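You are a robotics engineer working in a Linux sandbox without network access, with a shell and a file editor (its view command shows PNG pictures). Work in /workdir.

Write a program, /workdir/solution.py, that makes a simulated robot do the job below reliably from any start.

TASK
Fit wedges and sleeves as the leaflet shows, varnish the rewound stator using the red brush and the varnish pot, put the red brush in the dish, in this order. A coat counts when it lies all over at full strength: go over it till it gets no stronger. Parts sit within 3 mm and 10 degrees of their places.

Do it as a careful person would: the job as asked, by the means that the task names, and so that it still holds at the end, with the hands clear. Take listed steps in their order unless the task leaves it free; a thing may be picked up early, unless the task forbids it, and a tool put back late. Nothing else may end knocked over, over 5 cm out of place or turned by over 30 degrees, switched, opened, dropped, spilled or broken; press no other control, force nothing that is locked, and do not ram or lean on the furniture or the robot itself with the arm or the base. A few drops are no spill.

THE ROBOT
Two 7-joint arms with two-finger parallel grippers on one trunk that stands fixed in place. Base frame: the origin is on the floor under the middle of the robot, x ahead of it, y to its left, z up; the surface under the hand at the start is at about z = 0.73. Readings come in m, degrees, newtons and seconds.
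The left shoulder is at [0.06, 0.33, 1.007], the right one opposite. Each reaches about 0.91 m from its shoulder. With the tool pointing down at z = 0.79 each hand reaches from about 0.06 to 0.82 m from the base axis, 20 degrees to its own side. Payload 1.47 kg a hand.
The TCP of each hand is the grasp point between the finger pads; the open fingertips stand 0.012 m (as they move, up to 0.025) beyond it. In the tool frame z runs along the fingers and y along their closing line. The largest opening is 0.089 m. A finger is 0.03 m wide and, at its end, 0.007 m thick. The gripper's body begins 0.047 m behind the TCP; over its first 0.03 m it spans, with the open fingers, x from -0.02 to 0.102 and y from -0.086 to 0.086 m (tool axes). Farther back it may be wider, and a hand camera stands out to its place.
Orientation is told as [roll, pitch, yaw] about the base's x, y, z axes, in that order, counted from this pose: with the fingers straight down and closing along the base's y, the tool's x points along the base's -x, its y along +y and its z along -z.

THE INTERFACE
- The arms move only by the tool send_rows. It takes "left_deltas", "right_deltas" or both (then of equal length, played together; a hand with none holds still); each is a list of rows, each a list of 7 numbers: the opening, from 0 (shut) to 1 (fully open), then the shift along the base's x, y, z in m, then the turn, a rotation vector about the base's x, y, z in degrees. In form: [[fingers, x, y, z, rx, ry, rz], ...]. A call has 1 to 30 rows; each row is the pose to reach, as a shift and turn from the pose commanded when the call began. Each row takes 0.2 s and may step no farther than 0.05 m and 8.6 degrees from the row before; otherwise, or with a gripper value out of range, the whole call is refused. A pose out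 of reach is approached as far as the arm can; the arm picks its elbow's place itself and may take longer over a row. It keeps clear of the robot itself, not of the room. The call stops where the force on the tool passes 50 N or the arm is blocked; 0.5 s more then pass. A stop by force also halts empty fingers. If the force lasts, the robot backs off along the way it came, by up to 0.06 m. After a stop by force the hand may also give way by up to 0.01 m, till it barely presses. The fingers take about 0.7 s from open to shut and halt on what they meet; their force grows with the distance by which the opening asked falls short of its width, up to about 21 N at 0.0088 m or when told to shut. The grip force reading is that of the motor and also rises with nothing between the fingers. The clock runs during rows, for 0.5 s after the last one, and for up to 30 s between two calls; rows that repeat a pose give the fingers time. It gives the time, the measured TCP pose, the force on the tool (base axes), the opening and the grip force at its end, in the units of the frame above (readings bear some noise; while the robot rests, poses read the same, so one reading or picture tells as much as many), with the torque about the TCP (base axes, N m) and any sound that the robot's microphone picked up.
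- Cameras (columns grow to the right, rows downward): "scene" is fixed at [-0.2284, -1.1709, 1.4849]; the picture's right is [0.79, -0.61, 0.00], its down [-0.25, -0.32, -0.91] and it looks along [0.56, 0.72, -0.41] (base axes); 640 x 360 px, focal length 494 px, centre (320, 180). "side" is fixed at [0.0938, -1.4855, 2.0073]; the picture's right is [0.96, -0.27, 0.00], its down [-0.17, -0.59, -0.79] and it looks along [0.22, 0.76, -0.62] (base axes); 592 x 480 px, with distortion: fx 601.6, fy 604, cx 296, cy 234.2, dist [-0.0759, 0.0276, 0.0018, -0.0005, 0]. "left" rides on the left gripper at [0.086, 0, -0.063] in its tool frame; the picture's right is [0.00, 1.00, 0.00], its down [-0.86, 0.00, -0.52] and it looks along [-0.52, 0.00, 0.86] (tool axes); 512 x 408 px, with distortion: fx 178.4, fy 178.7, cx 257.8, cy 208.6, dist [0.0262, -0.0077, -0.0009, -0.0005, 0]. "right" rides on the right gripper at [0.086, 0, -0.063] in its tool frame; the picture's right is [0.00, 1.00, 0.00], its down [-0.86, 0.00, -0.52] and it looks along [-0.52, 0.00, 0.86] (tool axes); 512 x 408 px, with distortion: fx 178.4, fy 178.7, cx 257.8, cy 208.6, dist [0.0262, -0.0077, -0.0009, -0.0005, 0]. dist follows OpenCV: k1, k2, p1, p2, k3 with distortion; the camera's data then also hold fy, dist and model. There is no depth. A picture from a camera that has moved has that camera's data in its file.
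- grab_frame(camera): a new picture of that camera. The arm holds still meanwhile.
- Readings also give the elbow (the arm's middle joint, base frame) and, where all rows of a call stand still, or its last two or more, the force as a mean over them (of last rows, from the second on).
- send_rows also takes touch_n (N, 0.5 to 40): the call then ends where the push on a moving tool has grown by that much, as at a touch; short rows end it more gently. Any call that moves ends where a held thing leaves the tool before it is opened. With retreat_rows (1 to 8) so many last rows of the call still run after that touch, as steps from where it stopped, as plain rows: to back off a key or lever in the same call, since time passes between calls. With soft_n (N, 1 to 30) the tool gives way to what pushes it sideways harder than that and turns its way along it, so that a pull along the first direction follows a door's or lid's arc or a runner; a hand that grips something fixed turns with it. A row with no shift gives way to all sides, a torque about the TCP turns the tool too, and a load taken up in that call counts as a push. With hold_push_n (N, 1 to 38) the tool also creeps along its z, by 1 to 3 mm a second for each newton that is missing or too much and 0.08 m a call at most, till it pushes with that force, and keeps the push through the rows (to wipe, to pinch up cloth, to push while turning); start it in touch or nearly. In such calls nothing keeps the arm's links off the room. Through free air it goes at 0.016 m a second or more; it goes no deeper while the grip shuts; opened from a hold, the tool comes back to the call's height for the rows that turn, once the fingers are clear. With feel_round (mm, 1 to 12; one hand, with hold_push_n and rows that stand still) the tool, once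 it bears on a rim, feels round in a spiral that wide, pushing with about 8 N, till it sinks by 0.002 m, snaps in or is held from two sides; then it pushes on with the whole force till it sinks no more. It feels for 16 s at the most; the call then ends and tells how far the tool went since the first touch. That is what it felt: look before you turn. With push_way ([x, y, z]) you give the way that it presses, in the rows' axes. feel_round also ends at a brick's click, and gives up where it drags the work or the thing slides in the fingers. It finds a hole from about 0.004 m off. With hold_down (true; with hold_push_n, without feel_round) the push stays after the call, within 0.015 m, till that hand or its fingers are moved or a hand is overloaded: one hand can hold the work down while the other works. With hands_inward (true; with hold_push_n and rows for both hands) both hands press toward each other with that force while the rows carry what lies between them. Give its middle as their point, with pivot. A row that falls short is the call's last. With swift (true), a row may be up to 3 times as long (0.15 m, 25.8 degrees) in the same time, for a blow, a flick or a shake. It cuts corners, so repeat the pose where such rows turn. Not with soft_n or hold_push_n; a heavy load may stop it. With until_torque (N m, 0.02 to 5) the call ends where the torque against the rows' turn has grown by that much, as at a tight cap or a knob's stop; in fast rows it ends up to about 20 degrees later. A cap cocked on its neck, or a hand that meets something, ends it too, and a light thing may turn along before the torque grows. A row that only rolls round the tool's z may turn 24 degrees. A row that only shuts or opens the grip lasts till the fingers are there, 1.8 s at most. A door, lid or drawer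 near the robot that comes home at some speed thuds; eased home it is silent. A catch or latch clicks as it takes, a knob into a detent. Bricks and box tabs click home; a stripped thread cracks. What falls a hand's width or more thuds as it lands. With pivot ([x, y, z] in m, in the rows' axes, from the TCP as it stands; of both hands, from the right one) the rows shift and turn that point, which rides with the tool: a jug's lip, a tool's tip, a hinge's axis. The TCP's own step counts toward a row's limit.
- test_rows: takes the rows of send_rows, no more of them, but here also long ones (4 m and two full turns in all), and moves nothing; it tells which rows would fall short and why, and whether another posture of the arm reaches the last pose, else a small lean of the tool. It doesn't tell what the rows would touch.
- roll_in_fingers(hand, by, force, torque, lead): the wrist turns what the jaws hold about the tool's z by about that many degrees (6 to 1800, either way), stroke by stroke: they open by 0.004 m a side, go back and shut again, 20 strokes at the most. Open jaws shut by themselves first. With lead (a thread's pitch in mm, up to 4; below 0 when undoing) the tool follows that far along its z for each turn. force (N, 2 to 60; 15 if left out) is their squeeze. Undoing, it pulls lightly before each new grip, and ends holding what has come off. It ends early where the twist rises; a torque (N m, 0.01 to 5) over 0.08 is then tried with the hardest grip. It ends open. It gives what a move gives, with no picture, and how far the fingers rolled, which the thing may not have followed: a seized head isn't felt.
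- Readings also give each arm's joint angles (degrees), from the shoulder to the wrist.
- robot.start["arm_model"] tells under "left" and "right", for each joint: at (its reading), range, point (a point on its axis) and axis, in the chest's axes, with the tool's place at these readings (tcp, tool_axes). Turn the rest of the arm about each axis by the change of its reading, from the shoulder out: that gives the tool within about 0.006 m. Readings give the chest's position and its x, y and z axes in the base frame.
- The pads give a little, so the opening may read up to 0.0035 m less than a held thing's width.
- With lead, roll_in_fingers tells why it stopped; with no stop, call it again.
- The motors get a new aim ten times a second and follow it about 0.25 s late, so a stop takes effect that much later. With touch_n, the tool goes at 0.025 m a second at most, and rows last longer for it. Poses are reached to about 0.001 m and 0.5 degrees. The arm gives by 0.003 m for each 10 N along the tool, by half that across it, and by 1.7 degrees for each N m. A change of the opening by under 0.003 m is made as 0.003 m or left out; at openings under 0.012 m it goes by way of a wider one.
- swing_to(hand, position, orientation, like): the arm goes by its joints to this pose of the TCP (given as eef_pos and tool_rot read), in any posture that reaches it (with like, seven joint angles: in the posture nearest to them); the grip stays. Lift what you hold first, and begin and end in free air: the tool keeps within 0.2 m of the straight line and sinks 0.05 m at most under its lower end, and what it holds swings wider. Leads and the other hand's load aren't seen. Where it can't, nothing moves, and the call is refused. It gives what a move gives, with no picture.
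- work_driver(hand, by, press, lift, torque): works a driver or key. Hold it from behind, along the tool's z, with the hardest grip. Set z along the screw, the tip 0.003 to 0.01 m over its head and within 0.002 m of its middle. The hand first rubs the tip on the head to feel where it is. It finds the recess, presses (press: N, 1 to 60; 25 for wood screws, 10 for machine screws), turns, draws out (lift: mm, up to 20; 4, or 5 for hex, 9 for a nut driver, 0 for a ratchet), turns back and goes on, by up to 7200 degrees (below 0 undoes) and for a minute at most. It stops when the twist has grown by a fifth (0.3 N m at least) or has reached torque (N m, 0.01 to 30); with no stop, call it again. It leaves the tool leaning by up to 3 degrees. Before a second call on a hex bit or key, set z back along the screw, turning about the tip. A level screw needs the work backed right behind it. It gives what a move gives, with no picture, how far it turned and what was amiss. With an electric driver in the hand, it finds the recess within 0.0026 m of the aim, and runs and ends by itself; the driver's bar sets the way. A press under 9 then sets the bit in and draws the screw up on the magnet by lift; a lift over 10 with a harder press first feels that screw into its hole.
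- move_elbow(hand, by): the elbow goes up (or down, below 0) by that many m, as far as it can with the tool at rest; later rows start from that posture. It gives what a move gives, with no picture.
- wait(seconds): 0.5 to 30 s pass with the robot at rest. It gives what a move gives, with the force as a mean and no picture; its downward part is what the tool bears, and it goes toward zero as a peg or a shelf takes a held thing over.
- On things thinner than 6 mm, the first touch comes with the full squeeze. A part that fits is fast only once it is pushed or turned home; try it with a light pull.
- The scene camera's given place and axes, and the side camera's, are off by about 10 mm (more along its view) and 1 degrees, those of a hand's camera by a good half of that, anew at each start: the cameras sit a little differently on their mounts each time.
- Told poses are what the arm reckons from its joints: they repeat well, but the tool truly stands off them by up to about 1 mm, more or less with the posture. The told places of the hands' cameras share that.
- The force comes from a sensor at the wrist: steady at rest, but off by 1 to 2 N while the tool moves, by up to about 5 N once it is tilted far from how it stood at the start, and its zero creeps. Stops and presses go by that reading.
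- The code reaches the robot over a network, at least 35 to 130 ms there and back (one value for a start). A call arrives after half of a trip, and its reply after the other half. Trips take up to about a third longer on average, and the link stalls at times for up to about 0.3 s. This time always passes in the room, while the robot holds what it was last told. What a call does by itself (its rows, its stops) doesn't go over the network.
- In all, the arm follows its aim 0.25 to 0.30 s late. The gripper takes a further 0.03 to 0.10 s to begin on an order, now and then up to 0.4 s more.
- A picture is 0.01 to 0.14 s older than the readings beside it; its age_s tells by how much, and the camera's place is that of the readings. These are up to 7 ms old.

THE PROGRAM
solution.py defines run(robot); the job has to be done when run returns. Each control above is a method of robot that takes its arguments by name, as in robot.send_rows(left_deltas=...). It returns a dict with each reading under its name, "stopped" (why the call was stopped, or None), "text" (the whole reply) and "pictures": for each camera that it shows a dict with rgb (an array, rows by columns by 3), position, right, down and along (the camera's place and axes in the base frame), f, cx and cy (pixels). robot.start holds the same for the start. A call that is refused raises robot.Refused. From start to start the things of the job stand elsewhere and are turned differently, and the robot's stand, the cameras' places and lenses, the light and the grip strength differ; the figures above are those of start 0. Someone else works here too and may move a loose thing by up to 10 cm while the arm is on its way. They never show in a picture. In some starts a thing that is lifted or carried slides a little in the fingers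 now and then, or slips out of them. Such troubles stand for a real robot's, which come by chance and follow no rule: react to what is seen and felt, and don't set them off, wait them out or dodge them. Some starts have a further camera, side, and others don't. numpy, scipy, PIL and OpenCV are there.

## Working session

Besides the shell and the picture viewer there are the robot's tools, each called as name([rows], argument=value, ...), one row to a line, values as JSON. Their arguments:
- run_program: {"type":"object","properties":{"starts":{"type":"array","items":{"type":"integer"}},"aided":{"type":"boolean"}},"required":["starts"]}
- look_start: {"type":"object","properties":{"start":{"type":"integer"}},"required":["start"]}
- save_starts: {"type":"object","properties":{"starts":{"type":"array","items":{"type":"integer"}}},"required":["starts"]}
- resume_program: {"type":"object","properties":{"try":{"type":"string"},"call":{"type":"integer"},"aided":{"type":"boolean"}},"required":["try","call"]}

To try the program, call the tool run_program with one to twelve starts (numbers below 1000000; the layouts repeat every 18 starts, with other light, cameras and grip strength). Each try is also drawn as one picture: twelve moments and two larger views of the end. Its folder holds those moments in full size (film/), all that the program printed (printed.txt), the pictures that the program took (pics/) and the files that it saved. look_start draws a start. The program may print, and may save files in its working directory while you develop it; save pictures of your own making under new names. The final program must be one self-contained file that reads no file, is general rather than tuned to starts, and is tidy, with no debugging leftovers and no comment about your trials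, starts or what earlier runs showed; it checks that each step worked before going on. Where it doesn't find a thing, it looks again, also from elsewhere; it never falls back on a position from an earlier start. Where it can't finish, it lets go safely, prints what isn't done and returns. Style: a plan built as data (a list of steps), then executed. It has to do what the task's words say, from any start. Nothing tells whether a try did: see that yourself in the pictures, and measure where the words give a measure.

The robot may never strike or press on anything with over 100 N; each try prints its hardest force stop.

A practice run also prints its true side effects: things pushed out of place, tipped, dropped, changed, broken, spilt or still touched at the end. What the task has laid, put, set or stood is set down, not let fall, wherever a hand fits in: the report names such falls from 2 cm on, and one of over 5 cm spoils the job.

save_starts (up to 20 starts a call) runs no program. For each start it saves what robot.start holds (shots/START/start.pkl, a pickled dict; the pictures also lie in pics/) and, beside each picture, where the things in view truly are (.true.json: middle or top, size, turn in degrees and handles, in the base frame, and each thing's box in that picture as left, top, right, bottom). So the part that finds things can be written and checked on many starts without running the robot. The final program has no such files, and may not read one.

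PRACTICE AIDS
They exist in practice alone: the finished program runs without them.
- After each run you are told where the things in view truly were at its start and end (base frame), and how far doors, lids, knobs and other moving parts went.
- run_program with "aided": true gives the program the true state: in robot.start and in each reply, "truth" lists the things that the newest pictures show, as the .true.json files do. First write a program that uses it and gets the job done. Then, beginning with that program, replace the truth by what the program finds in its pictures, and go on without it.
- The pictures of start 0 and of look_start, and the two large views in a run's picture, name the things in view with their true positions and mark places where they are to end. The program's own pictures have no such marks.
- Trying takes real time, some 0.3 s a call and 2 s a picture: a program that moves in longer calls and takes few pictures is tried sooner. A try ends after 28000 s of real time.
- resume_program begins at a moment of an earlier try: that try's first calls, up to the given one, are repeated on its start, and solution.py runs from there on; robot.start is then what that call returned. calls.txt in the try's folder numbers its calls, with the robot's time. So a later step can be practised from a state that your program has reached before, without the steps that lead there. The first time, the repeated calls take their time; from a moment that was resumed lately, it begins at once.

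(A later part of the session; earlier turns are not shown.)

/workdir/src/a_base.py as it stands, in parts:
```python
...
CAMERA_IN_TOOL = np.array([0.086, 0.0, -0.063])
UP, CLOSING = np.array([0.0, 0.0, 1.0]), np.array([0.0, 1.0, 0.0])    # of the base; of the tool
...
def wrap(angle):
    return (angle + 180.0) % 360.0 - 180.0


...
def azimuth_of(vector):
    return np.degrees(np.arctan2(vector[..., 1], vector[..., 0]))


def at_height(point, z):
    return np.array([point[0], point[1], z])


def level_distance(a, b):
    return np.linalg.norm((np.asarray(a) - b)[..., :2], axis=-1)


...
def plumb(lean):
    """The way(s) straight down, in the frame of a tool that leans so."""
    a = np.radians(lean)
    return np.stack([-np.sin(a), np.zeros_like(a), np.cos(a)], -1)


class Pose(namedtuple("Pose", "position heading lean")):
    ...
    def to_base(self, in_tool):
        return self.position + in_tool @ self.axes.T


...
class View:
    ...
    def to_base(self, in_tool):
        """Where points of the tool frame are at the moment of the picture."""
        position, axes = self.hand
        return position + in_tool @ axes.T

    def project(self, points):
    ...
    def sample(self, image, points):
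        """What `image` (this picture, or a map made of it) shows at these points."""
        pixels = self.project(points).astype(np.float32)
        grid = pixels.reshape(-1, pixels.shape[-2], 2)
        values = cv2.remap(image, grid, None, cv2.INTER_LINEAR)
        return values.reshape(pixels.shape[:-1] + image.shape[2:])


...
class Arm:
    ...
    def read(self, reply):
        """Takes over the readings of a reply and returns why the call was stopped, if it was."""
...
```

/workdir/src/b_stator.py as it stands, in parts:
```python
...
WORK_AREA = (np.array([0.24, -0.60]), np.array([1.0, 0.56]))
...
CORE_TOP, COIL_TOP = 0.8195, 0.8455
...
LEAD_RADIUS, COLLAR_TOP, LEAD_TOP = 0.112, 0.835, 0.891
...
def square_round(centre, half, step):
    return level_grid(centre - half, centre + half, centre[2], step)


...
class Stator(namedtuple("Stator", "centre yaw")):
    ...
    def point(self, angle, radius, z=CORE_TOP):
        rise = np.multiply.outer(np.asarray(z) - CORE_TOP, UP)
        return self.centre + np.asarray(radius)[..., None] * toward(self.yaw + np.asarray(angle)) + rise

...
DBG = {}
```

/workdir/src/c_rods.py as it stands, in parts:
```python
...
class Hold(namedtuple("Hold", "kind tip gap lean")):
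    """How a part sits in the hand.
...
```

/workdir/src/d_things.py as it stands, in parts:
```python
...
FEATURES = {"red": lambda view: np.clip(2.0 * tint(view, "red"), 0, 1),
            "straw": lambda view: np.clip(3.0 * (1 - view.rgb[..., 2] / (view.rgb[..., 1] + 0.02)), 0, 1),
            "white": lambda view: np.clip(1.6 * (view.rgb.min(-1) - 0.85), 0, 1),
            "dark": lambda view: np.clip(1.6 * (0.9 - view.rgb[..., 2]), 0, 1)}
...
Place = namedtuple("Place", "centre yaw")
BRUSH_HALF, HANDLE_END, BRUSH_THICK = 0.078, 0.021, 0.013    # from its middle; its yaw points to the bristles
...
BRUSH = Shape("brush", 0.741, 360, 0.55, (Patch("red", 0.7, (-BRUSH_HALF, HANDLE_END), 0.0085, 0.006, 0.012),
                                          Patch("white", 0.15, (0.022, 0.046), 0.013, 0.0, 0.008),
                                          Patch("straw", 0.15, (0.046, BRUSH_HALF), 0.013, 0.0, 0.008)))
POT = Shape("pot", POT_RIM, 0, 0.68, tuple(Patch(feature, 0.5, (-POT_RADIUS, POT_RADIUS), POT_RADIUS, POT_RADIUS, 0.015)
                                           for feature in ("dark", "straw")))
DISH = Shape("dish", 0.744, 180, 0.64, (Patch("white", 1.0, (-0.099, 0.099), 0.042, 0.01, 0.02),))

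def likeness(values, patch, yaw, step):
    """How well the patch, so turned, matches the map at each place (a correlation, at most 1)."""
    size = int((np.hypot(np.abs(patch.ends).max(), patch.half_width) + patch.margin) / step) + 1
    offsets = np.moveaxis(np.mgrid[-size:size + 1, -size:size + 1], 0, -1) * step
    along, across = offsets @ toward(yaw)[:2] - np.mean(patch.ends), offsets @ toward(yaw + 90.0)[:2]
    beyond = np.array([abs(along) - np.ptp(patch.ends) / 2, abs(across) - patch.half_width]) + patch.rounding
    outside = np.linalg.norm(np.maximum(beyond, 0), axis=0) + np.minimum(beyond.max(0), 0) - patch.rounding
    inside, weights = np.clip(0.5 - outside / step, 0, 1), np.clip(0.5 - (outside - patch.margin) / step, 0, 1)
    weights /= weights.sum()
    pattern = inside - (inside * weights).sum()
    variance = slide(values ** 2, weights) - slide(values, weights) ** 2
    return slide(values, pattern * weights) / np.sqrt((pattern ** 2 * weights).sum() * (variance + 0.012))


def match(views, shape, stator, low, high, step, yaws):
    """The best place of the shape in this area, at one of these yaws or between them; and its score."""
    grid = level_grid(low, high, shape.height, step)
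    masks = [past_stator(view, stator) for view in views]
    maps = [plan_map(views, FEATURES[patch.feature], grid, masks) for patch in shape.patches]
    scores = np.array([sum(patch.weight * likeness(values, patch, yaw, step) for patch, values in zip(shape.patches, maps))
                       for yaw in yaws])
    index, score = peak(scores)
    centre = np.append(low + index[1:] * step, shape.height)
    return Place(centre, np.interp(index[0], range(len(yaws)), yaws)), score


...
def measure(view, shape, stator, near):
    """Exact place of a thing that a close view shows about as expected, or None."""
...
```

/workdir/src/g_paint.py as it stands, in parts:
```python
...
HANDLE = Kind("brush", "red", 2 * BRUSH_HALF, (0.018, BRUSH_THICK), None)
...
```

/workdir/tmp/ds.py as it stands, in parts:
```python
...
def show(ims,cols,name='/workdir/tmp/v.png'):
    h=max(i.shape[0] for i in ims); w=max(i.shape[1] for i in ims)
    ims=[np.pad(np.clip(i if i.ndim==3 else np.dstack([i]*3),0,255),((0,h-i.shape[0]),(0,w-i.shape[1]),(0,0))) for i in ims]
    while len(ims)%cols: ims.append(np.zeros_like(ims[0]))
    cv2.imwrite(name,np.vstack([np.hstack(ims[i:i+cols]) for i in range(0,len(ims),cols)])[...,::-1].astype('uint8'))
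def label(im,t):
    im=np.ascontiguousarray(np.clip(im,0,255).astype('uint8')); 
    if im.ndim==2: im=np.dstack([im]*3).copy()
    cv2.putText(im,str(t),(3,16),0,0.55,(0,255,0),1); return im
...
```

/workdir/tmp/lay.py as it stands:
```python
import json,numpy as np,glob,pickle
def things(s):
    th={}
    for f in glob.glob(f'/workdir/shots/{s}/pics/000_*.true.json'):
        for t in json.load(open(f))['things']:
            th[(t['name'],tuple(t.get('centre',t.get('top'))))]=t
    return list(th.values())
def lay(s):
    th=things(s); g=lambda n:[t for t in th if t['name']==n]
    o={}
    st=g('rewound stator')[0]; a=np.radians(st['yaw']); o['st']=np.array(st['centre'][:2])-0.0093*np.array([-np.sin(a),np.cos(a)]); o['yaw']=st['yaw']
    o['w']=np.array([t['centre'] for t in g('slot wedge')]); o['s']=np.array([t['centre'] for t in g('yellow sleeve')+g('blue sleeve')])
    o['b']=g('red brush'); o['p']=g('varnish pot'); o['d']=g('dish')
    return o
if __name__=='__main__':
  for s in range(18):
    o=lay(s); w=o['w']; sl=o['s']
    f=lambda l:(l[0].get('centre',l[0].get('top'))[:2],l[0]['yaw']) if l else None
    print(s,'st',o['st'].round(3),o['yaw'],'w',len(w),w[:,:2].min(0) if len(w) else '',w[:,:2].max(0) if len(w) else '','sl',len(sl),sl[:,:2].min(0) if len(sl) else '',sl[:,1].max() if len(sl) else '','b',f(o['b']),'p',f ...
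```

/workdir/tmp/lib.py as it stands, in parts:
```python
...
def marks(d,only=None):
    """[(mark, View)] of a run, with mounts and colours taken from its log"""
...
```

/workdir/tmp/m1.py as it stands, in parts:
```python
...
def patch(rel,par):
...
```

```bash
cd /workdir; for s in 115 114 124 116; do echo == $s; grep -E " tip | err |touch -|touch [0-9.]+ \[|TROUBLE" runs/027_start$s/log.txt | sed 's/true centre off//' | cut -c1-100 | awk '{printf "%s; ", $0; if (NR%2==0) print ""}' | head -20; done
```

```text
== 115
131 tip wedge 0.006 10 [-1.1 -0.  -0.2]  [0.1 0.8 0.8] tilt 10; 141 err [-1.1 -0.7 -0.5] -61  [3.7 1.5 1.6] tilt 0; 
142 touch -0.5 [ 0.4 -0.2  1. ]; 153 tip wedge 0.006 10 [-0.4 -0.  -0.1]  [0.6 2.1 1.1] tilt 10; 
160 err [-0.1  0.1  0.2] -61  [3.2 1.3 1. ] tilt 1; 161 touch -0.2 [-0.3  0.   0.3]; 
165 err [0.3 0.3 0.4] -61  [3.8 2.1 1.4] tilt 1; 166 touch -0.4 [-0.3 -0.3  0.9]; 
170 err [-0.1  0.   0.4] -61  [3.3 1.5 1.3] tilt 1; 171 touch -0.2 [-0.2  0.3  1. ]; 
175 err [0.5 0.1 0.6] -61  [2.6 1.8 0.4] tilt 1; 176 touch -0.2 [-0.3  0.1  0.7]; 
183 err [ 0.8 -0.6  0.4] -61  [2.8 1.3 0.2] tilt 2; 215 tip wedge 0.006 10 [-1.4 -0.  -0.2]  [-0.3  2.   1.1] tilt 11; 
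224 err [-0.4 -0.   0.1] -24  [2.1 2.8 0.8] tilt 1; 225 touch 0.3 [-0.3 -0.1  0. ]; 
235 tip wedge 0.006 10 [-1.8 -0.  -0.3]  [-0.1  1.9  0.7] tilt 12; 243 err [-0.2 -0.2 -0.8] -24  [3.  3.2 1.1] tilt 1; 
244 touch 0.7 [0.2 0.3 0.1]; 251 err [-0.9  0.1 -0.8] -24  [ 2.4  3.1 -0. ] tilt 3; 
252 touch 0.1 [ 0.3 -0.6  0.9]; 256 err [0.1 0.1 0.5] -24  [1.7 3.  0.1] tilt 5; 
258 touch 16.0 [-0.3  1.1  0.1]; 284 tip wedge 0.006 10 [-1.3 -0.  -0.2]  [0.4 1.6 2.5] tilt 11; 
290 err [-0.1 -0.5  0.3] 13  [0.8 3.  3.9] tilt 1; 318 tip wedge 0.006 10 [-1.  -0.  -0.2]  [-0.4  1.3  0.9] tilt 10; 
325 err [-0.4 -0.3 -0.2] 50  [-0.8  1.4  0. ] tilt 1; 354 tip wedge 0.006 10 [-2.4 -0.  -0.4]  [-0.5  1.5  0.3] tilt 11; 
361 err [-0.2  0.5  0.2] 88  [-1.6  0.6  0.3] tilt 1; 390 tip wedge 0.003 10 [-2.8 -0.  -0.5]  [-1.9  1.7  0.1] tilt 9; 
396 err [ 0.5 -0.   0.5] 40  [-0.7  2.1 -0.3] tilt 1; 426 tip wedge 0.003 10 [-0.2 -0.  -0. ]  [0.8 1.4 0.9] tilt 10; 
433 err [-0.2  0.2 -0.3] -97  [ 3.4 -0.6  1.7] tilt 0; 434 touch -0.4 [ 0.4 -0.3  0.2]; 
445 tip wedge 0.003 10 [-0.3 -0.  -0.1]  [1.1 1.7 0.9] tilt 10; 452 err [0.4 0.1 0.3] -97  [3.5 0.  1.2] tilt 1; 
453 touch -0.7 [ 0.3 -0.3  1. ]; 460 err [-0.2  0.4  0.8] -97  [3.7 0.1 0.9] tilt 1; 
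461 touch -0.5 [0.  0.1 0.9]; 468 err [-0.5  0.3  0.5] -97  [4.  0.3 1.7] tilt 1; 
== 114
134 tip wedge 0.006 10 [-1.8 -0.  -0.3]  [-0.9  1.   0.7] tilt 10; 141 err [-0.2  0.1  0.4] -63  [0.8 0.  0.7] tilt 1; 
170 tip wedge 0.006 10 [-2.  -0.  -0.4]  [-1.7  0.3 -0.1] tilt 10; 176 err [-0.2 -0.4  0.3] -21  [-0.5 -0.3  0.3] tilt 0; 
205 tip wedge 0.006 10 [-0.8 -0.  -0.1]  [-1.2  0.4  2.3] tilt 10; 211 err [0.2 0.2 0.5] 23  [-1.3  0.5  3.5] tilt 0; 
242 tip wedge 0.006 10 [-2.4 -0.  -0.4]  [-1.  -0.2  0.7] tilt 11; 252 err [-0.5 -0.   0.1] 66  [ 0.6 -0.1  0.4] tilt 1; 
281 tip wedge 0.006 10 [-1.2 -0.  -0.2]  [-0.5 -0.1  0.3] tilt 10; 289 err [ 0.2 -0.   0.1] -74  [0.1 0.2 0.3] tilt 0; 
320 tip wedge 0.006 0 [-1. -0. -0.]  [-1.6  0.1  0.1] tilt 2; 327 err [ 0.1 -0.1  0.1] -36  [-0.6  0.4  0.3] tilt 2; 
355 tip wedge 0.006 0 [-1.3 -0.  -0. ]  [-1.5  0.8  0.4] tilt 1; 363 err [-0.1 -0.2  0.3] 1  [-0.2  0.4  0.5] tilt 1; 
392 tip wedge 0.003 10 [-1.6 -0.  -0.3]  [-1.   0.2  0. ] tilt 10; 401 err [-0.5 -0.  -0.7] -52  [0.5 0.4 0.5] tilt 1; 
431 tip wedge 0.006 0 [-2.7 -0.  -0. ]  [-1.7 -0.1  0.6] tilt 1; 439 err [ 0.2  0.2 -0.2] 76  [-0.1 -0.5 -0. ] tilt 1; 
482 tip yellow sleeve 0.008 0 [-0.8 -0.  -0. ]  [-0.9  0.3  0.1] tilt 1; 488 err [-0.1  0.3  0.1] 30  [-0.6  0.1 -0.2] tilt 1; 
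519 tip yellow sleeve 0.008 0 [-1.3 -0.  -0. ]  [-0.3 -0.1 -0.3] tilt 0; 525 err [0.2 0.1 0.1] 30  [-0.1  0.3 -0.3] tilt 0; 
551 tip blue sleeve 0.008 10 [-1.9 -0.  -0.3]  [-0.7  0.3 -0.1] tilt 10; 560 err [-0.2  1.1  0.3] 30  [ 0.1 -0.3  0. ] tilt 0; 
590 tip blue sleeve 0.008 10 [-0.7 -0.  -0.1]  [-0.8  0.7  0.1] tilt 9; 596 err [ 0.  -0.1  0.4] 30  [-0.7  0.7 -0. ] tilt 1; 
== 124
131 tip wedge 0.003 10 [-2.  -0.  -0.4]  [-0.7 -0.5  0.2] tilt 10; 137 err [-0.1 -0.1  0. ] 18  [ 0.5 -0.8  0.6] tilt 0; 
170 tip wedge 0.003 30 [-1.6 -0.  -0.9]  [-0.8 -0.4 -0.1] tilt 31; 177 err [-0.2 -0.   0.3] 56  [0.5 0.3 0.1] tilt 1; 
206 tip wedge 0.006 20 [-1.  -0.  -0.4]  [-0.2 -0.5  0.2] tilt 21; 214 err [ 0.4  0.  -0.3] 4  [ 1.2 -0.3  0.6] tilt 0; 
215 touch -0.2 [0.1 0.  0.8]; 225 tip wedge 0.006 20 [-0.3 -0.  -0.1]  [0.3 0.3 0.8] tilt 20; 
231 err [ 0.2 -0.   0.9] 4  [0.4 0.2 0.6] tilt 0; 261 tip wedge 0.003 20 [-1.  -0.  -0.4]  [-1.  -0.1  0.3] tilt 20; 
267 err [ 0.1 -0.2  0.2] -49  [ 0.6  0.5 -0.2] tilt 0; 298 tip wedge 0.003 10 [-0.6 -0.  -0.1]  [-0.7 -0.3  1.7] tilt 10; 
307 err [-0.5 -0.3  0.3] -10  [-0.2  0.5  1.8] tilt 0; 338 tip wedge 0.006 10 [-1.6 -0.  -0.3]  [-0.4  0.4  0.4] tilt 10; 
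345 err [ 0.2 -0.2  0.4] -60  [0.6 0.2 0. ] tilt 0; 376 tip wedge 0.006 10 [-1.1 -0.  -0.2]  [-0.5  0.2  0.5] tilt 9; 
382 err [-0.1 -0.1  0.1] -17  [-0.   0.3  0.5] tilt 1; 412 tip wedge 0.006 10 [-0.1 -0.  -0. ]  [-0.9 -0.   1.8] tilt 10; 
418 err [-0.1 -0.3  0.6] 26  [-0.1  0.2  2.1] tilt 0; 446 tip wedge 0.006 10 [-1.9 -0.  -0.3]  [-0.3  0.4  0.4] tilt 11; 
453 err [ 0.4  0.  -0.4] 68  [0.3 0.3 2.2] tilt 0; 498 tip yellow sleeve 0.008 30 [-0.9 -0.  -0.5]  [ 0.   0.5 -0.4] tilt 30; 
505 err [0.1 0.3 0.2] 30  [ 0.9  0.2 -0.3] tilt 1; 534 tip yellow sleeve 0.008 30 [-0.8 -0.  -0.5]  [ 0.1  0.1 -0.5] tilt 29; 
544 err [-0.7 -0.5  0.4] 0  [ 0.1 -0.2 -0.4] tilt 1; 575 tip blue sleeve 0.008 30 [-0.3 -0.  -0.1]  [-0.1 -0.6 -0.4] tilt 29; 
582 err [ 0.1 -0.2 -0.1] 0  [ 0.  -0.3 -0. ] tilt 1; 614 tip blue sleeve 0.008 20 [-0.6 -0.  -0.2]  [0.1 0.2 0.2] tilt 20; 
623 err [ 0.3 -0.2  0.1] 0  [ 0.4 -0.5  0.3] tilt 1; == 116
134 tip wedge 0.006 10 [-1.6 -0.  -0.3]  [ 0.1 -0.3  0.8] tilt 11; 143 err [ 0.7  0.1 -0. ] 44  [ 0.8 -0.6  0.4] tilt 1; 
175 tip wedge 0.006 10 [-1.8 -0.  -0.3]  [ 0.5 -0.1  0.2] tilt 11; 182 err [ 0.2 -0.5  0.3] 85  [ 1.9 -0.5  0.9] tilt 1; 
213 tip wedge 0.006 10 [-0. -0. -0.]  [ 0.5 -0.2  0. ] tilt 9; 222 err [-0.2  0.3  0.3] -55  [0.7 0.2 0.7] tilt 1; 
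223 touch 0.1 [0.2 0.  0.7]; 234 tip wedge 0.006 10 [-0.5 -0.  -0.1]  [0.6 0.  0.5] tilt 10; 
241 err [ 0.4 -0.3  0.2] -55  [ 1.3  0.7 -0.2] tilt 1; 242 touch -0.1 [-0.2  0.1  0.5]; 
248 err [-0.2  0.  -0.6] -55  [ 0.9  0.6 -0.1] tilt 1; 249 touch 0.2 [-0.1 -0.2  0.4]; 
253 err [-0.3  0.1 -0.8] -55  [ 0.6  0.6 -0.3] tilt 1; 282 tip wedge 0.006 10 [-2.2 -0.  -0.4]  [ 0.3 -0.4  0.9] tilt 12; 
288 err [-0.  -0.2  0.1] -18  [ 0.8 -0.   0.5] tilt 2; 316 tip wedge 0.006 10 [-2.  -0.  -0.4]  [ 0.2 -0.   0. ] tilt 11; 
323 err [ 0.1 -0.2  0.1] 19  [ 0.9 -0.1  0.6] tilt 1; 351 tip wedge 0.006 0 [0.1 0.  0. ]  [ 1.2 -0.6  0.8] tilt 1; 
358 err [0.2 0.3 0.2] 56  [ 1.4 -0.   0.6] tilt 1; 387 tip wedge 0.006 0 [0.4 0.  0. ]  [ 0.9 -0.2  0.5] tilt 1; 
398 err [-0.6  0.3  0. ] 95  [ 1.3 -0.7  0.3] tilt 2; 428 tip wedge 0.006 0 [1.1 0.  0. ]  [1.1 0.5 0.4] tilt 2; 
434 err [0.3 0.2 0.5] -43  [1.2 0.1 0.7] tilt 2; 464 tip wedge 0.006 0 [-0.1 -0.  -0. ]  [ 0.7 -0.4  0.6] tilt 0; 
470 err [-0.4  0.  -0.7] 0  [0.9 0.5 0.6] tilt 0; 509 tip yellow sleeve 0.008 0 [-0.8 -0.  -0. ]  [0.  0.3 0.6] tilt 0; 
516 err [ 0.5 -0.   0.2] -30  [0.9 0.3 0. ] tilt 0; 545 tip yellow sleeve 0.008 10 [-1.  -0.  -0.2]  [ 0.1 -0.5 -0.4] tilt 9; 
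553 err [ 0.2  0.2 -0.1] 0  [ 1.1 -0.2 -0.1] tilt 1; 582 tip blue sleeve 0.008 0 [-1.3 -0.  -0. ]  [-0.1  0.3 -0.2] tilt 0; 
589 err [-0.1  0.   0.4] 0  [ 0.9  0.1 -0.8] tilt 0; 618 tip blue sleeve 0.008 10 [-0.4 -0.  -0.1]  [ 0.6 -0.3 -0.1] tilt 9; 
625 err [-0.   0.   0.2] 0  [0.2 0.2 0. ] tilt 1; 
```

```bash
cd /workdir/tmp; cat > s4.py <<'E'
from lib import *
def seen_ends2(view):
    angles = np.linspace(5.0, 85.0, 801)
    position, axes = view.hand
    points = (view.position - position) @ axes * [1, 0, 1] + 0.13 * plumb(angles)[:, None]
    r, g, b = view.sample(view.rgb, view.to_base(points + np.linspace(-0.003, 0.003, 7)[:, None] * CLOSING)).mean(1).T
    red = np.clip((r - g - 2 * abs(g - b)) / ((r + g + b) / 3 + 0.15), 0, 0.7)
    first = (sliding_window_view(red, 20).min(1) > 0.3).argmax()
    last = first + 200 + np.cumsum(np.minimum(red[first + 200:], 0.15) - 0.06).argmax()
    if not 10 < first < last - 220 < len(red) - 230: return None
    rise = np.gradient(red)
    ends=[]
    for index, sign in ((first, 1), (last, -1)):
        near = slice(index - 9, index + 10)
        ends.append(np.average(angles[near], weights=np.clip(sign * rise[near], 0, None) ** 2 + 1e-12))
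    return np.array(ends)
res={}
for d in sorted(glob.glob('/workdir/runs/02[67]*')):
    M,st,log=marks(d)
    H={}
    for l in open(d+'/log.txt'):
        m=re.match(r'(\d+) hold \[(.*?)\] \[(.*?)\] \[.*?\] (\S+) \[(.*?)\]',l)
        if m: H[int(m[1])]=(np.array(m[2].split(),float),float(m[4]),np.array(m[5].split(),float)/1000)
    first=True; diffs=[]; nones=0
    for m,v in M:
        if v.p['side']=='right' and abs(v.gap-0.018)<0.003:
            e=seen_ends2(v); c=v.p['call']
            if e is None: nones+=1; continue
            if c in H:
                diffs.append(e-H[c][0])
                if first:
                    first=False; hold=Hold(HANDLE,H[c][2],.018,H[c][1]); cam=(v.position-v.hand[0])@v.hand[1]
                    ends = hold.tip + np.outer([-2 * BRUSH_HALF, HANDLE_END - BRUSH_HALF], hold.down) - cam
                    ends += np.outer([0.003, 0.006], plumb(hold.lean + 90.0))
                    ex=np.degrees(np.arctan2(-ends[:, 0], ends[:, 2])); s=f"{(e-ex).round(1)} lean {hold.lean} cam {((cam-CAMERA_IN_TOOL)*1000).round(1)}"
    if diffs: print(d[-3:],nones,s,np.percentile(diffs,[0,50,100],axis=0).T.round(1).tolist())
E
python s4.py
```

```text
t18 0 [-3.1 -0. ] lean 79.9 cam [ 8.3 -3.2 -9.4] [[-0.1, -0.0, 0.1], [-0.2, -0.1, 0.0]]
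109 0 [-2.9 -0.2] lean 90.1 cam [-8.6 -5.7  4. ] [[-0.1, -0.0, 0.4], [-0.3, -0.1, 15.1]]
111 0 [-1.1  0.1] lean 90.2 cam [  5.3  -5.  -13.6] [[-0.1, 0.0, 0.7], [-0.2, -0.1, 0.0]]
112 0 [-2.8  0.1] lean 80.0 cam [ 9.5 -0.7 -9.6] [[-0.1, 0.0, 0.1], [-0.2, -0.1, 0.0]]
114 0 [-2.4  0.3] lean 89.8 cam [-1.1 -2.1  6.9] [[-0.1, -0.0, 0.2], [-0.2, -0.1, 12.7]]
115 0 [-3.3 -0.4] lean 90.1 cam [-5.4 -4.5  5.5] [[-0.1, -0.0, 0.1], [-0.2, -0.1, -0.0]]
116 0 [-1.4  0. ] lean 89.7 cam [  2.8  -0.7 -11.7] [[-0.2, -0.0, 0.2], [-0.1, -0.1, -0.0]]
118 0 [-2.  -0.1] lean 89.9 cam [  4.6   4.9 -14.9] [[-0.1, 0.0, 3.0], [-0.2, -0.1, 0.0]]
120 0 [-2.7 -0. ] lean 90.2 cam [-5.9  0.3  3.9] [[-0.1, -0.1, 0.0], [-0.1, -0.1, -0.0]]
122 0 [-5.1 -0.4] lean 80.1 cam [-4.2  1.9  4.7] [[-0.2, -0.0, 11.9], [-0.2, -0.1, -0.0]]
123 0 [-3.3  0.1] lean 80.0 cam [14.4 -5.5 -8.2] [[-0.1, 0.0, 0.2], [-0.2, -0.1, -0.0]]
124 0 [-1.3  0.3] lean 89.8 cam [ 5.9  3.1 -2.4] [[-0.1, -0.0, 0.0], [-0.2, -0.1, -0.0]]
```

```bash
cd /workdir; for d in runs/027*; do echo ${d: -3} $(grep fitted $d/log.txt | awk '{print $3}'); done; grep -B3 -A3 "fitted 0.29" runs/027_start122/log.txt; grep -B1 "fitted 0.36" runs/027_start114/log.txt; grep -h wiggle runs/027*/log.txt | sed 's/.*\[//; s/\]//' | awk '{m=($1<-$2)?$1:-$2; print m}' | sort -n | head -20 | xargs
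```

```text
109 0.9 1.05 1.03 1.0 0.99 1.11 1.11 0.86 1.0 0.66 0.6 0.68 0.59
111 0.97 1.05 0.91 1.01 0.91 0.98 0.97 1.07 0.92 0.6 0.62 0.58 0.74
112 0.98 0.92 1.08 0.88 1.1 0.84 0.93 1.01 1.0 0.63 0.56 0.6 0.63
114 0.94 1.05 0.9 1.18 1.08 0.87 1.26 1.1 0.96 0.36 0.63 0.57 0.63
115 0.94 0.98 1.07 1.11 1.04 1.02 1.01 0.81 0.93 0.67 0.79 0.71 0.79
116 1.18 1.11 0.88 0.9 1.03 0.94 1.07 1.01 0.93 0.73 0.64 0.66 0.55
118 0.98 0.97 1.05 1.07 0.96 1.01 1.01 0.97 1.08 0.57 0.63 0.58 0.64
119 0.96 1.04 0.93 0.98 1.03 1.03 0.96 0.95 0.92 0.53 0.6 0.54 -0.03 -0.03
120 1.04 1.01 1.05 1.07 1.01 1.1 0.99 0.98 1.0 0.58 0.69 0.73 0.68
122 1.15 1.15 1.02 1.1 1.09 0.89 0.97 1.01 0.94 0.29 0.56 0.62 0.55 0.68
123 1.2 1.11 0.95 0.96 0.98 1.09 0.96 0.99 0.97 0.65 0.74 0.67 0.78
124 1.05 0.95 1.05 1.07 1.03 1.06 1.16 1.12 1.04 0.69 0.75 0.69 0.83
481 err [-0.3 -0.1 -0.8] 30 true centre off [-0.1 -0.2  0.1] tilt 1
486 wiggle [ 5.3 -2.2  1.1]
492 refit (18, array([ 0.42,  0.13, -0.02]), 0.12)
492 fitted 0.29
495 refit (18, array([ 0.13, -0.09, -0.04]), 0.14)
495 fitted 0.56
495 --- yellow sleeve 106.0 score 0.62
499 refit (18, array([ 0.12,  0.  , -0.  ]), 0.18)
499 fitted 0.36
0.4 0.6 0.7 0.7 0.7 0.9 1.1 1.2 1.2 1.3 1.3 1.3 1.4 1.4 1.4 1.5 1.5 1.6 1.6 1.6
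```

```bash
cd /workdir/tmp; cat > s5.py <<'E'
from lib import *
ims=[]
for d,calls in (('122',(492,495)),('114',(499,))):
    M,st,log=marks('/workdir/runs/027_start'+d)
    for m,v in M:
        if v.p['call'] in calls:
            c=v.project(st.point(42,LEAD_RADIUS,.86)).astype(int)
            im=v.p['rgb'].copy()
            ims.append(label(cv2.resize(im[max(0,c[1]-50):c[1]+50,c[0]-50:c[0]+50],(400,400),interpolation=cv2.INTER_CUBIC),f"{d} {v.p['call']} {m}"))
show(ims,3,'/workdir/tmp/v2.png')
E
python s5.py; grep -h -B3 -A3 "wiggle" ../runs/027*/log.txt | awk '/wiggle/{l=$0; gsub(/.*\[|\]/,"",l); split(l,a," "); m=(a[1]<-a[2])?a[1]:-a[2]; if (m<1.0) print prev " | " $0} {prev=$0}'
```

```text
618 err [ 0.1  0.2 -0.2] 0 true centre off [0.1 0.  0.2] tilt 0 | 623 wiggle [ 0.6 -3.  -0.7]
604 err [-0.3  0.1  0.3] 0 true centre off [ 1.3  2.3 -0.9] tilt 2 | 609 wiggle [ 5.3 -0.7  1.8]
641 err [-0.  -0.3  0.6] 0 true centre off [ 1.1  3.1 -0.5] tilt 1 | 646 wiggle [ 4.4 -0.7  1.1]
677 err [-0.4 -0.1  0.2] 0 true centre off [ 0.8  2.7 -1. ] tilt 1 | 682 wiggle [ 4.9 -0.4  1.4]
402 err [-0.2 -0.5 -0.5] 60 true centre off [ 0.1 -0.4  0.4] tilt 1 | 407 wiggle [ 7.3 -0.9  2.6]
593 err [-0.1 -0.4 -0.6] -30 true centre off [0.7 0.5 0.5] tilt 0 | 598 wiggle [ 3.7 -0.7  1.4]
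```

View /workdir/tmp/v2.png

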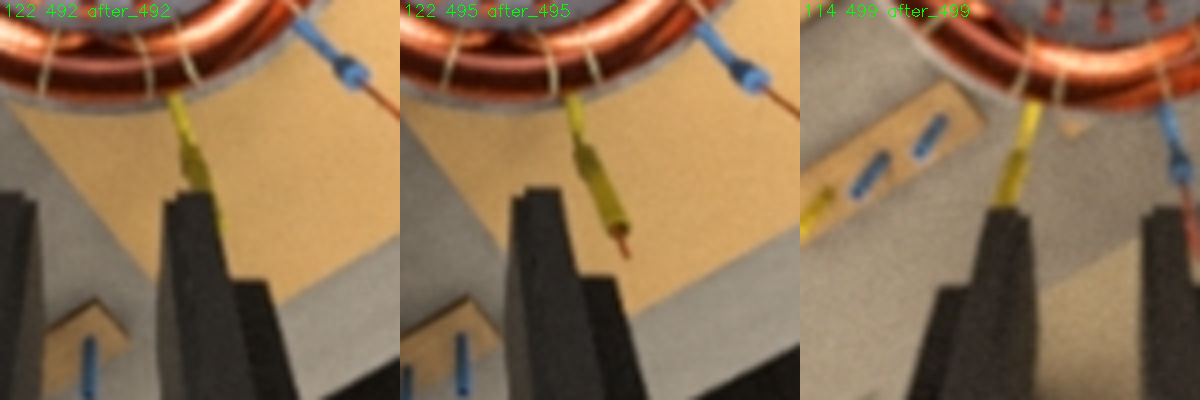

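```bash
cd /workdir; grep -A22 -- "--- blue sleeve 138" runs/027_start119/log.txt | cut -c1-150; cat tmp/e10.py
```

```text
598 --- blue sleeve 138.0 score -0.51
606 gap 0.0074
612 refit (18, array([-0.11,  0.13, -0.  ]), 0.17)
615 refit (18, array([-0.28,  0.06,  0.02]), 0.1)
616 tip blue sleeve 0.008 30 [-0.1 -0.  -0.1] true centre off [ 0.4 -0.4  0.7] tilt 29
621 TROUBLE fit blue sleeve 2 the left arm does not get to its pose
638 refit (18, array([ 0.14,  0.09, -0.01]), 0.12)
641 refit (18, array([ 0.18, -0.13, -0.02]), 0.11)
642 tip blue sleeve 0.008 30 [0. 0. 0.] true centre off [ 0.3 -0.2  0.6] tilt 29
650 err [ 0.1 -0.1  0.5] 0 true centre off [1.  0.5 0.2] tilt 1
652 touch 43.9 [ 6.5 -2.4  0.8]
655 wiggle [ 2.7 -2.4  0.4]
662 refit (18, array([-0.23,  0.18,  0.01]), 0.15)
662 fitted -0.03
665 refit (18, array([-0.05,  0.02, -0.02]), 0.16)
665 fitted -0.03
665 TROUBLE fit blue sleeve 2 the blue sleeve is not in its seat
699 rods yellow sleeve [0.22, 0.2]
699 rods blue sleeve []
699 TROUBLE fit blue sleeve 2 no blue sleeve is to be seen
734 rods yellow sleeve [0.22, 0.21, 0.14, 0.14]
734 rods blue sleeve []
734 TROUBLE fit blue sleeve 2 no blue sleeve is to be seen
from lib import *
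import lib
from lay import lay
LOGS=[]
lib.LOG=lambda *a:LOGS.append(a)
for leans in eval(sys.argv[1]):
  lib.LEANS=leans; print(leans)
  for s in range(18):
    o=lay(s); B=Bench(); B.stator=Stator(np.append(o['st'],CORE_TOP),o['yaw']); F=Fitter(Arm(FR,'left'),B)
    sl=o['s']; x,y=sl[:,0].mean(),sl[:,1].max()
    if y*1000%50<40: y+=.036
    res=[]
    F.rods={WEDGE:[Rod(np.array([x+.135+.043*i,y-.018-.036*j,.8]),unit(np.array([(-.1,.1,.1)[i],0,-1]))*[-1,1,1],1) for i in range(3) for j in range(3)]}
    for c,ys in (('yellow',(0,.036)),('blue',(.072,.108))): F.rods[SLEEVES[c]]=[Rod(np.array([x,y-d,.782]),-UP,1) for d in ys]
    for kind,nums in [(WEDGE,list(range(0,18,2)))]+[(SLEEVES[c],[a for a,k in LEADS if k==c]) for c in SLEEVES]:
        for i in range(len(nums)):
            p=F.choose([F.seat(kind,n) for n in nums[i:]]); F.rods[kind]=[r for r in F.rods[kind] if r is not p.rod]
            res.append((min(p.score,F.way_to_seat(F.seat(kind,nums[i]),p.hold)[0]),p.hold.lean))
    print(s,o['st'].round(2),' '.join(f'{a:.2f}/{l}' if a<.5 or l>30 else '.' for a,l in res))
```

```bash
cd /workdir/tmp; cat > s6.py <<'E'
from lib import *
import lib
ims=[]
for d in sorted(glob.glob('/workdir/runs/027*')):
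    M,st,log=marks(d,('laid','dish'))
    if not M or not M[-1][0].startswith('laid'): continue
    v=M[-1][1]
    l=[x for x in open(d+'/log.txt') if 'measure dish' in x][-1]
    m=re.search(r'array\(\[(.*?)\]\), np.float64\((.*?)\)',l); dish=Place(np.array(m[1].split(','),float),float(m[2]))
    p=measure(v,DISH,st,dish); s1=lib.DBG['measure']
    hd=azimuth_of(v.hand[1][:,1])+90
    b=measure(v,BRUSH._replace(height=.744),st,Place(dish.centre,hd+180)); s2=lib.DBG['measure']
    print(d[-3:],s1,p and ((p.centre-dish.centre)*1000).round(1),s2,b and (((b.centre-dish.centre)*1000).round(1),round(wrap(b.yaw-hd-180),1)))
    ims.append(label(v.p['rgb'],d[-3:]))
show(ims[:6],3,'/workdir/tmp/v2.png')
E
python s6.py
```

```text
109 0.41 None 0.89 (array([ 0.1, -0.7,  0. ]), np.float64(-0.3))
111 0.37 None 0.9 (array([-2. ,  3.7,  0. ]), np.float64(0.4))
112 0.36 None 0.76 (array([-0.7, -0.5,  0. ]), np.float64(-0.4))
114 0.43 None 0.91 (array([0.7, 0.3, 0. ]), np.float64(-0.2))
115 0.41 None 0.89 (array([-0. , -0.3,  0. ]), np.float64(-0.4))
116 0.27 None 0.78 (array([ 0.2, -1.2,  0. ]), np.float64(0.7))
120 0.35 None 0.8 (array([1.1, 1.9, 0. ]), np.float64(1.2))
122 0.4 None 0.86 (array([ 0.1, -0.5,  0. ]), np.float64(-0.2))
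123 0.44 None 0.91 (array([-1.7, -1.4,  0. ]), np.float64(-0.0))
124 0.41 None 0.9 (array([-0.8,  0.3,  0. ]), np.float64(0.3))
```

View /workdir/tmp/v2.png

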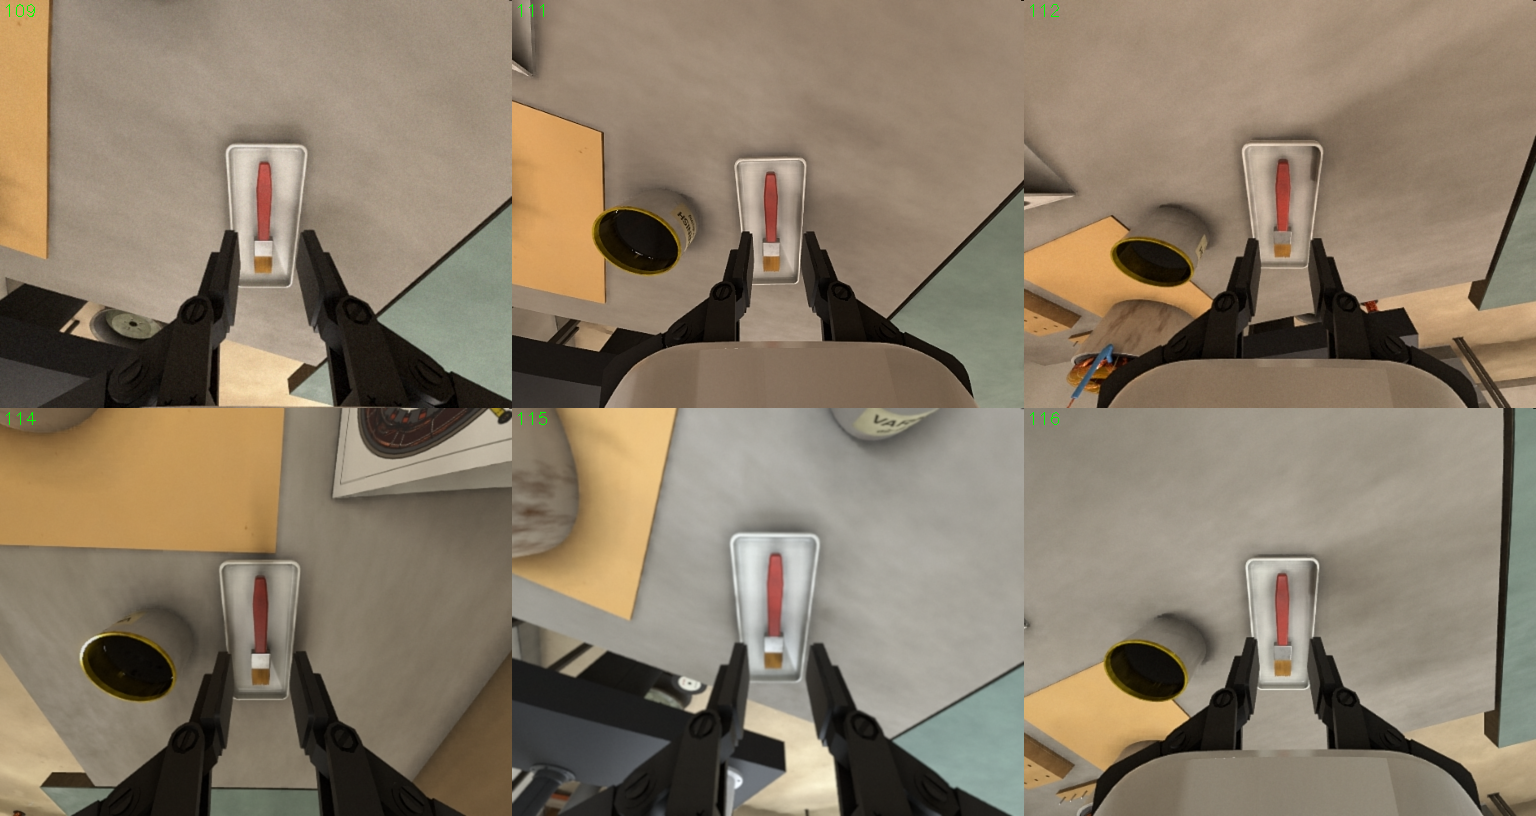

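```bash
cd /workdir/tmp; cat > s7.py <<'E'
from lib import *
import lib
src=open('/workdir/src/d_things.py').read()
old=lib.likeness
exec(src[src.index('def likeness'):src.index('def match')].replace('(outside - patch.margin)','(abs(outside) - patch.margin)'))
new=likeness
for d in sorted(glob.glob('/workdir/runs/027*')):
    M,st,log=marks(d)
    L=open(d+'/log.txt').read()
    def pl(n):
        l=[x for x in L.splitlines() if 'measure '+n in x][0]
        m=re.search(r'array\(\[(.*?)\]\), (?:np.float64\()?(.*?)\)',l); return Place(np.array(m[1].split(','),float),float(m[2]))
    c=int(re.search(r'(\d+) spot',L)[1]); sv=[v for m,v in M if v.p['side']=='right' and v.p['call']<=c][-2:]
    out=[]
    for f in (old,new):
        lib.likeness=f; o=[]
        for sh in (DISH,POT):
            p,s=match(sv,sh,st,*WORK_AREA,0.004,np.arange(0.0, sh.period + 1, 10.0)); o.append(f"S {s:.2f}/{level_distance(p.centre,pl(sh.name).centre)*1000:.0f}")
        for m,v in M:
            k=m.split('_')[0]
            if k in('dish','laid','pot') and len(o)<6:
                sh=POT if k=='pot' else DISH
                p=measure(v,sh,st,pl(sh.name)); o.append(f"{k} {lib.DBG['measure']:.2f}/{p and round(level_distance(p.centre,pl(sh.name).centre)*1000)}")
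        print(d[-3:],*o)
E
time python s7.py
```

```text
109 S 0.67/4 S 0.86/3 pot 0.88/0 dish 0.82/1 dish 0.80/1 dish 0.81/1
109 S 0.64/3 S 0.88/3 pot 0.85/0 dish 0.77/1 dish 0.74/1 dish 0.75/1
111 S 0.85/5 S 0.89/1 dish 0.82/0 pot 0.73/0 dish 0.80/1 laid 0.37/None
111 S 0.81/5 S 0.87/1 dish 0.77/0 pot 0.73/8 dish 0.75/1 laid 0.45/None
112 S 0.83/1 S 0.83/2 dish 0.83/0 pot 0.74/0 dish 0.79/1 laid 0.36/None
112 S 0.79/1 S 0.80/2 dish 0.78/0 pot 0.74/0 dish 0.73/1 laid 0.43/None
114 S 0.85/1 S 0.90/2 pot 0.80/0 dish 0.84/0 dish 0.80/0 laid 0.43/None
114 S 0.82/1 S 0.88/2 pot 0.76/0 dish 0.79/0 dish 0.74/0 laid 0.47/None
115 S 0.85/1 S 0.90/1 dish 0.81/0 pot 0.72/0 dish 0.81/1 dish 0.81/1
115 S 0.81/1 S 0.90/1 dish 0.77/0 pot 0.73/1 dish 0.76/1 dish 0.76/1
116 S 0.81/3 S 0.90/5 pot 0.70/0 dish 0.83/0 dish 0.80/2 laid 0.27/None
116 S 0.76/3 S 0.88/5 pot 0.69/0 dish 0.78/0 dish 0.75/2 laid 0.34/None
118 S 0.77/2 S 0.79/1 pot 0.54/0 dish 0.84/0 dish 0.83/1 dish 0.83/1
118 S 0.70/2 S 0.74/2 pot 0.53/1 dish 0.81/0 dish 0.79/1 dish 0.79/1Traceback (most recent call last):
  File "/workdir/tmp/s7.py", line 13, in <module>
    c=int(re.search(r'(\d+) spot',L)[1]); sv=[v for m,v in M if v.p['side']=='right' and v.p['call']<=c][-2:]
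          ~~~~~~~~~~~~~~~~~~~~~~~~~~^^^
TypeError: 'NoneType' object is not subscriptable

real	0m24.010s
user	0m17.895s
sys	0m6.286s
```

```bash
cd /workdir/tmp; cat > s8.py <<'E'
from lib import *
import lib
ims=[]
for d in ['109','116','118','115']:
    d='/workdir/runs/027_start'+d
    M,st,log=marks(d,('dish','pot','laid'))
    L=open(d+'/log.txt').read()
    def pl(n):
        l=[x for x in L.splitlines() if 'measure '+n in x][0]
        m=re.search(r'array\(\[(.*?)\]\), (?:np.float64\()?(.*?)\)',l); return Place(np.array(m[1].split(','),float),float(m[2]))
    seen=set(); row=[]
    for k in ('pot','dish','laid'):
        vs=[v for m,v in M if m.startswith(k)] or [M[-1][1]]
        v=vs[0]; sh=POT if k=='pot' else DISH; p=pl(sh.name)
        g=square_round(p.centre,.13,.0015)
        row.append(np.clip(v.sample(v.rgb,g)*140,0,255))
        for pa in sh.patches: row.append(np.repeat(v.sample(np.float32(FEATURES[pa.feature](v)),g)[...,None],3,2)*255)
    h=min(r.shape[0] for r in row); ims.append(np.hstack([r[:173,:173] for r in row]))
cv2.imwrite('v2.png',np.vstack(ims)[...,::-1].astype(np.uint8))
E
time python s8.py
```

```text
real	0m5.540s
user	0m4.914s
sys	0m0.812s
```

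View /workdir/tmp/v2.png

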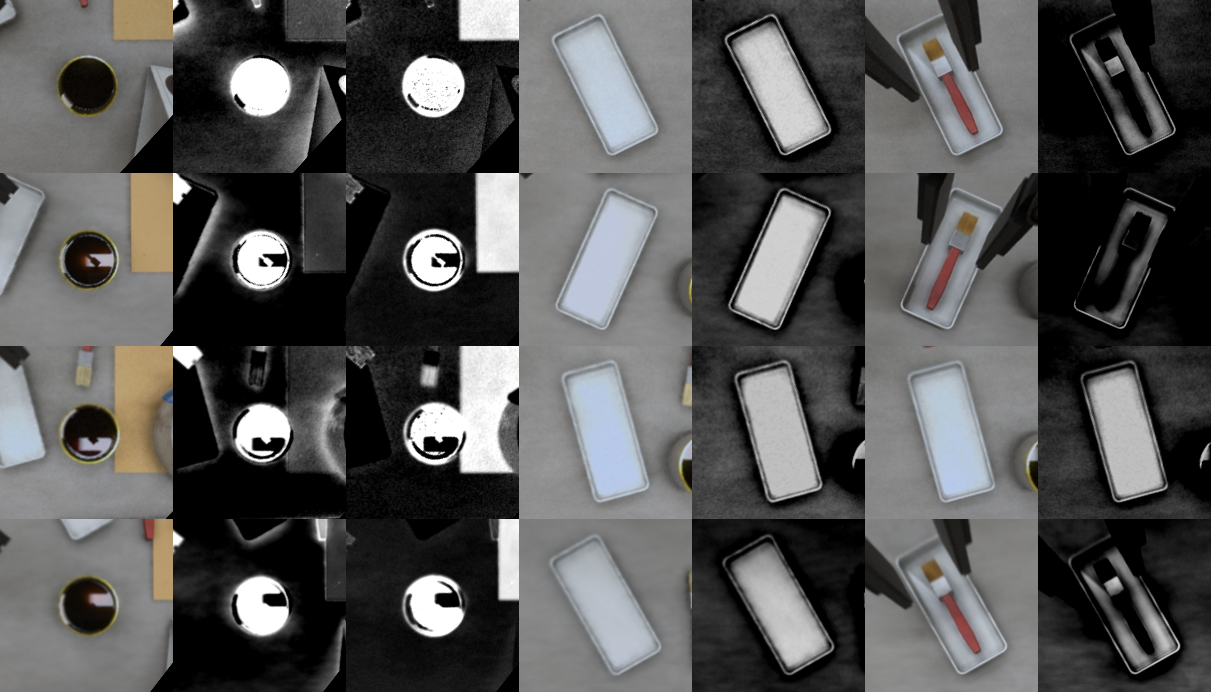

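```bash
cd /workdir/tmp; cat > s9.py <<'E'
from lib import *
ims=[]
for d in sys.argv[1:]:
    M,st,log=marks(d,('coat',))
    row=[]
    for m,v in M[:4]:
        g=square_round(at_height(st.centre,COIL_TOP),.098,.00055)
        row.append(np.clip(v.sample(v.rgb,g)*140,0,255)[:356,:356])
    ims.append(np.hstack(row))
cv2.imwrite('v2.png',np.vstack(ims)[...,::-1].astype(np.uint8))
E
python s9.py ../runs/027_start{112,120,123}
```

```text
(no output)
```

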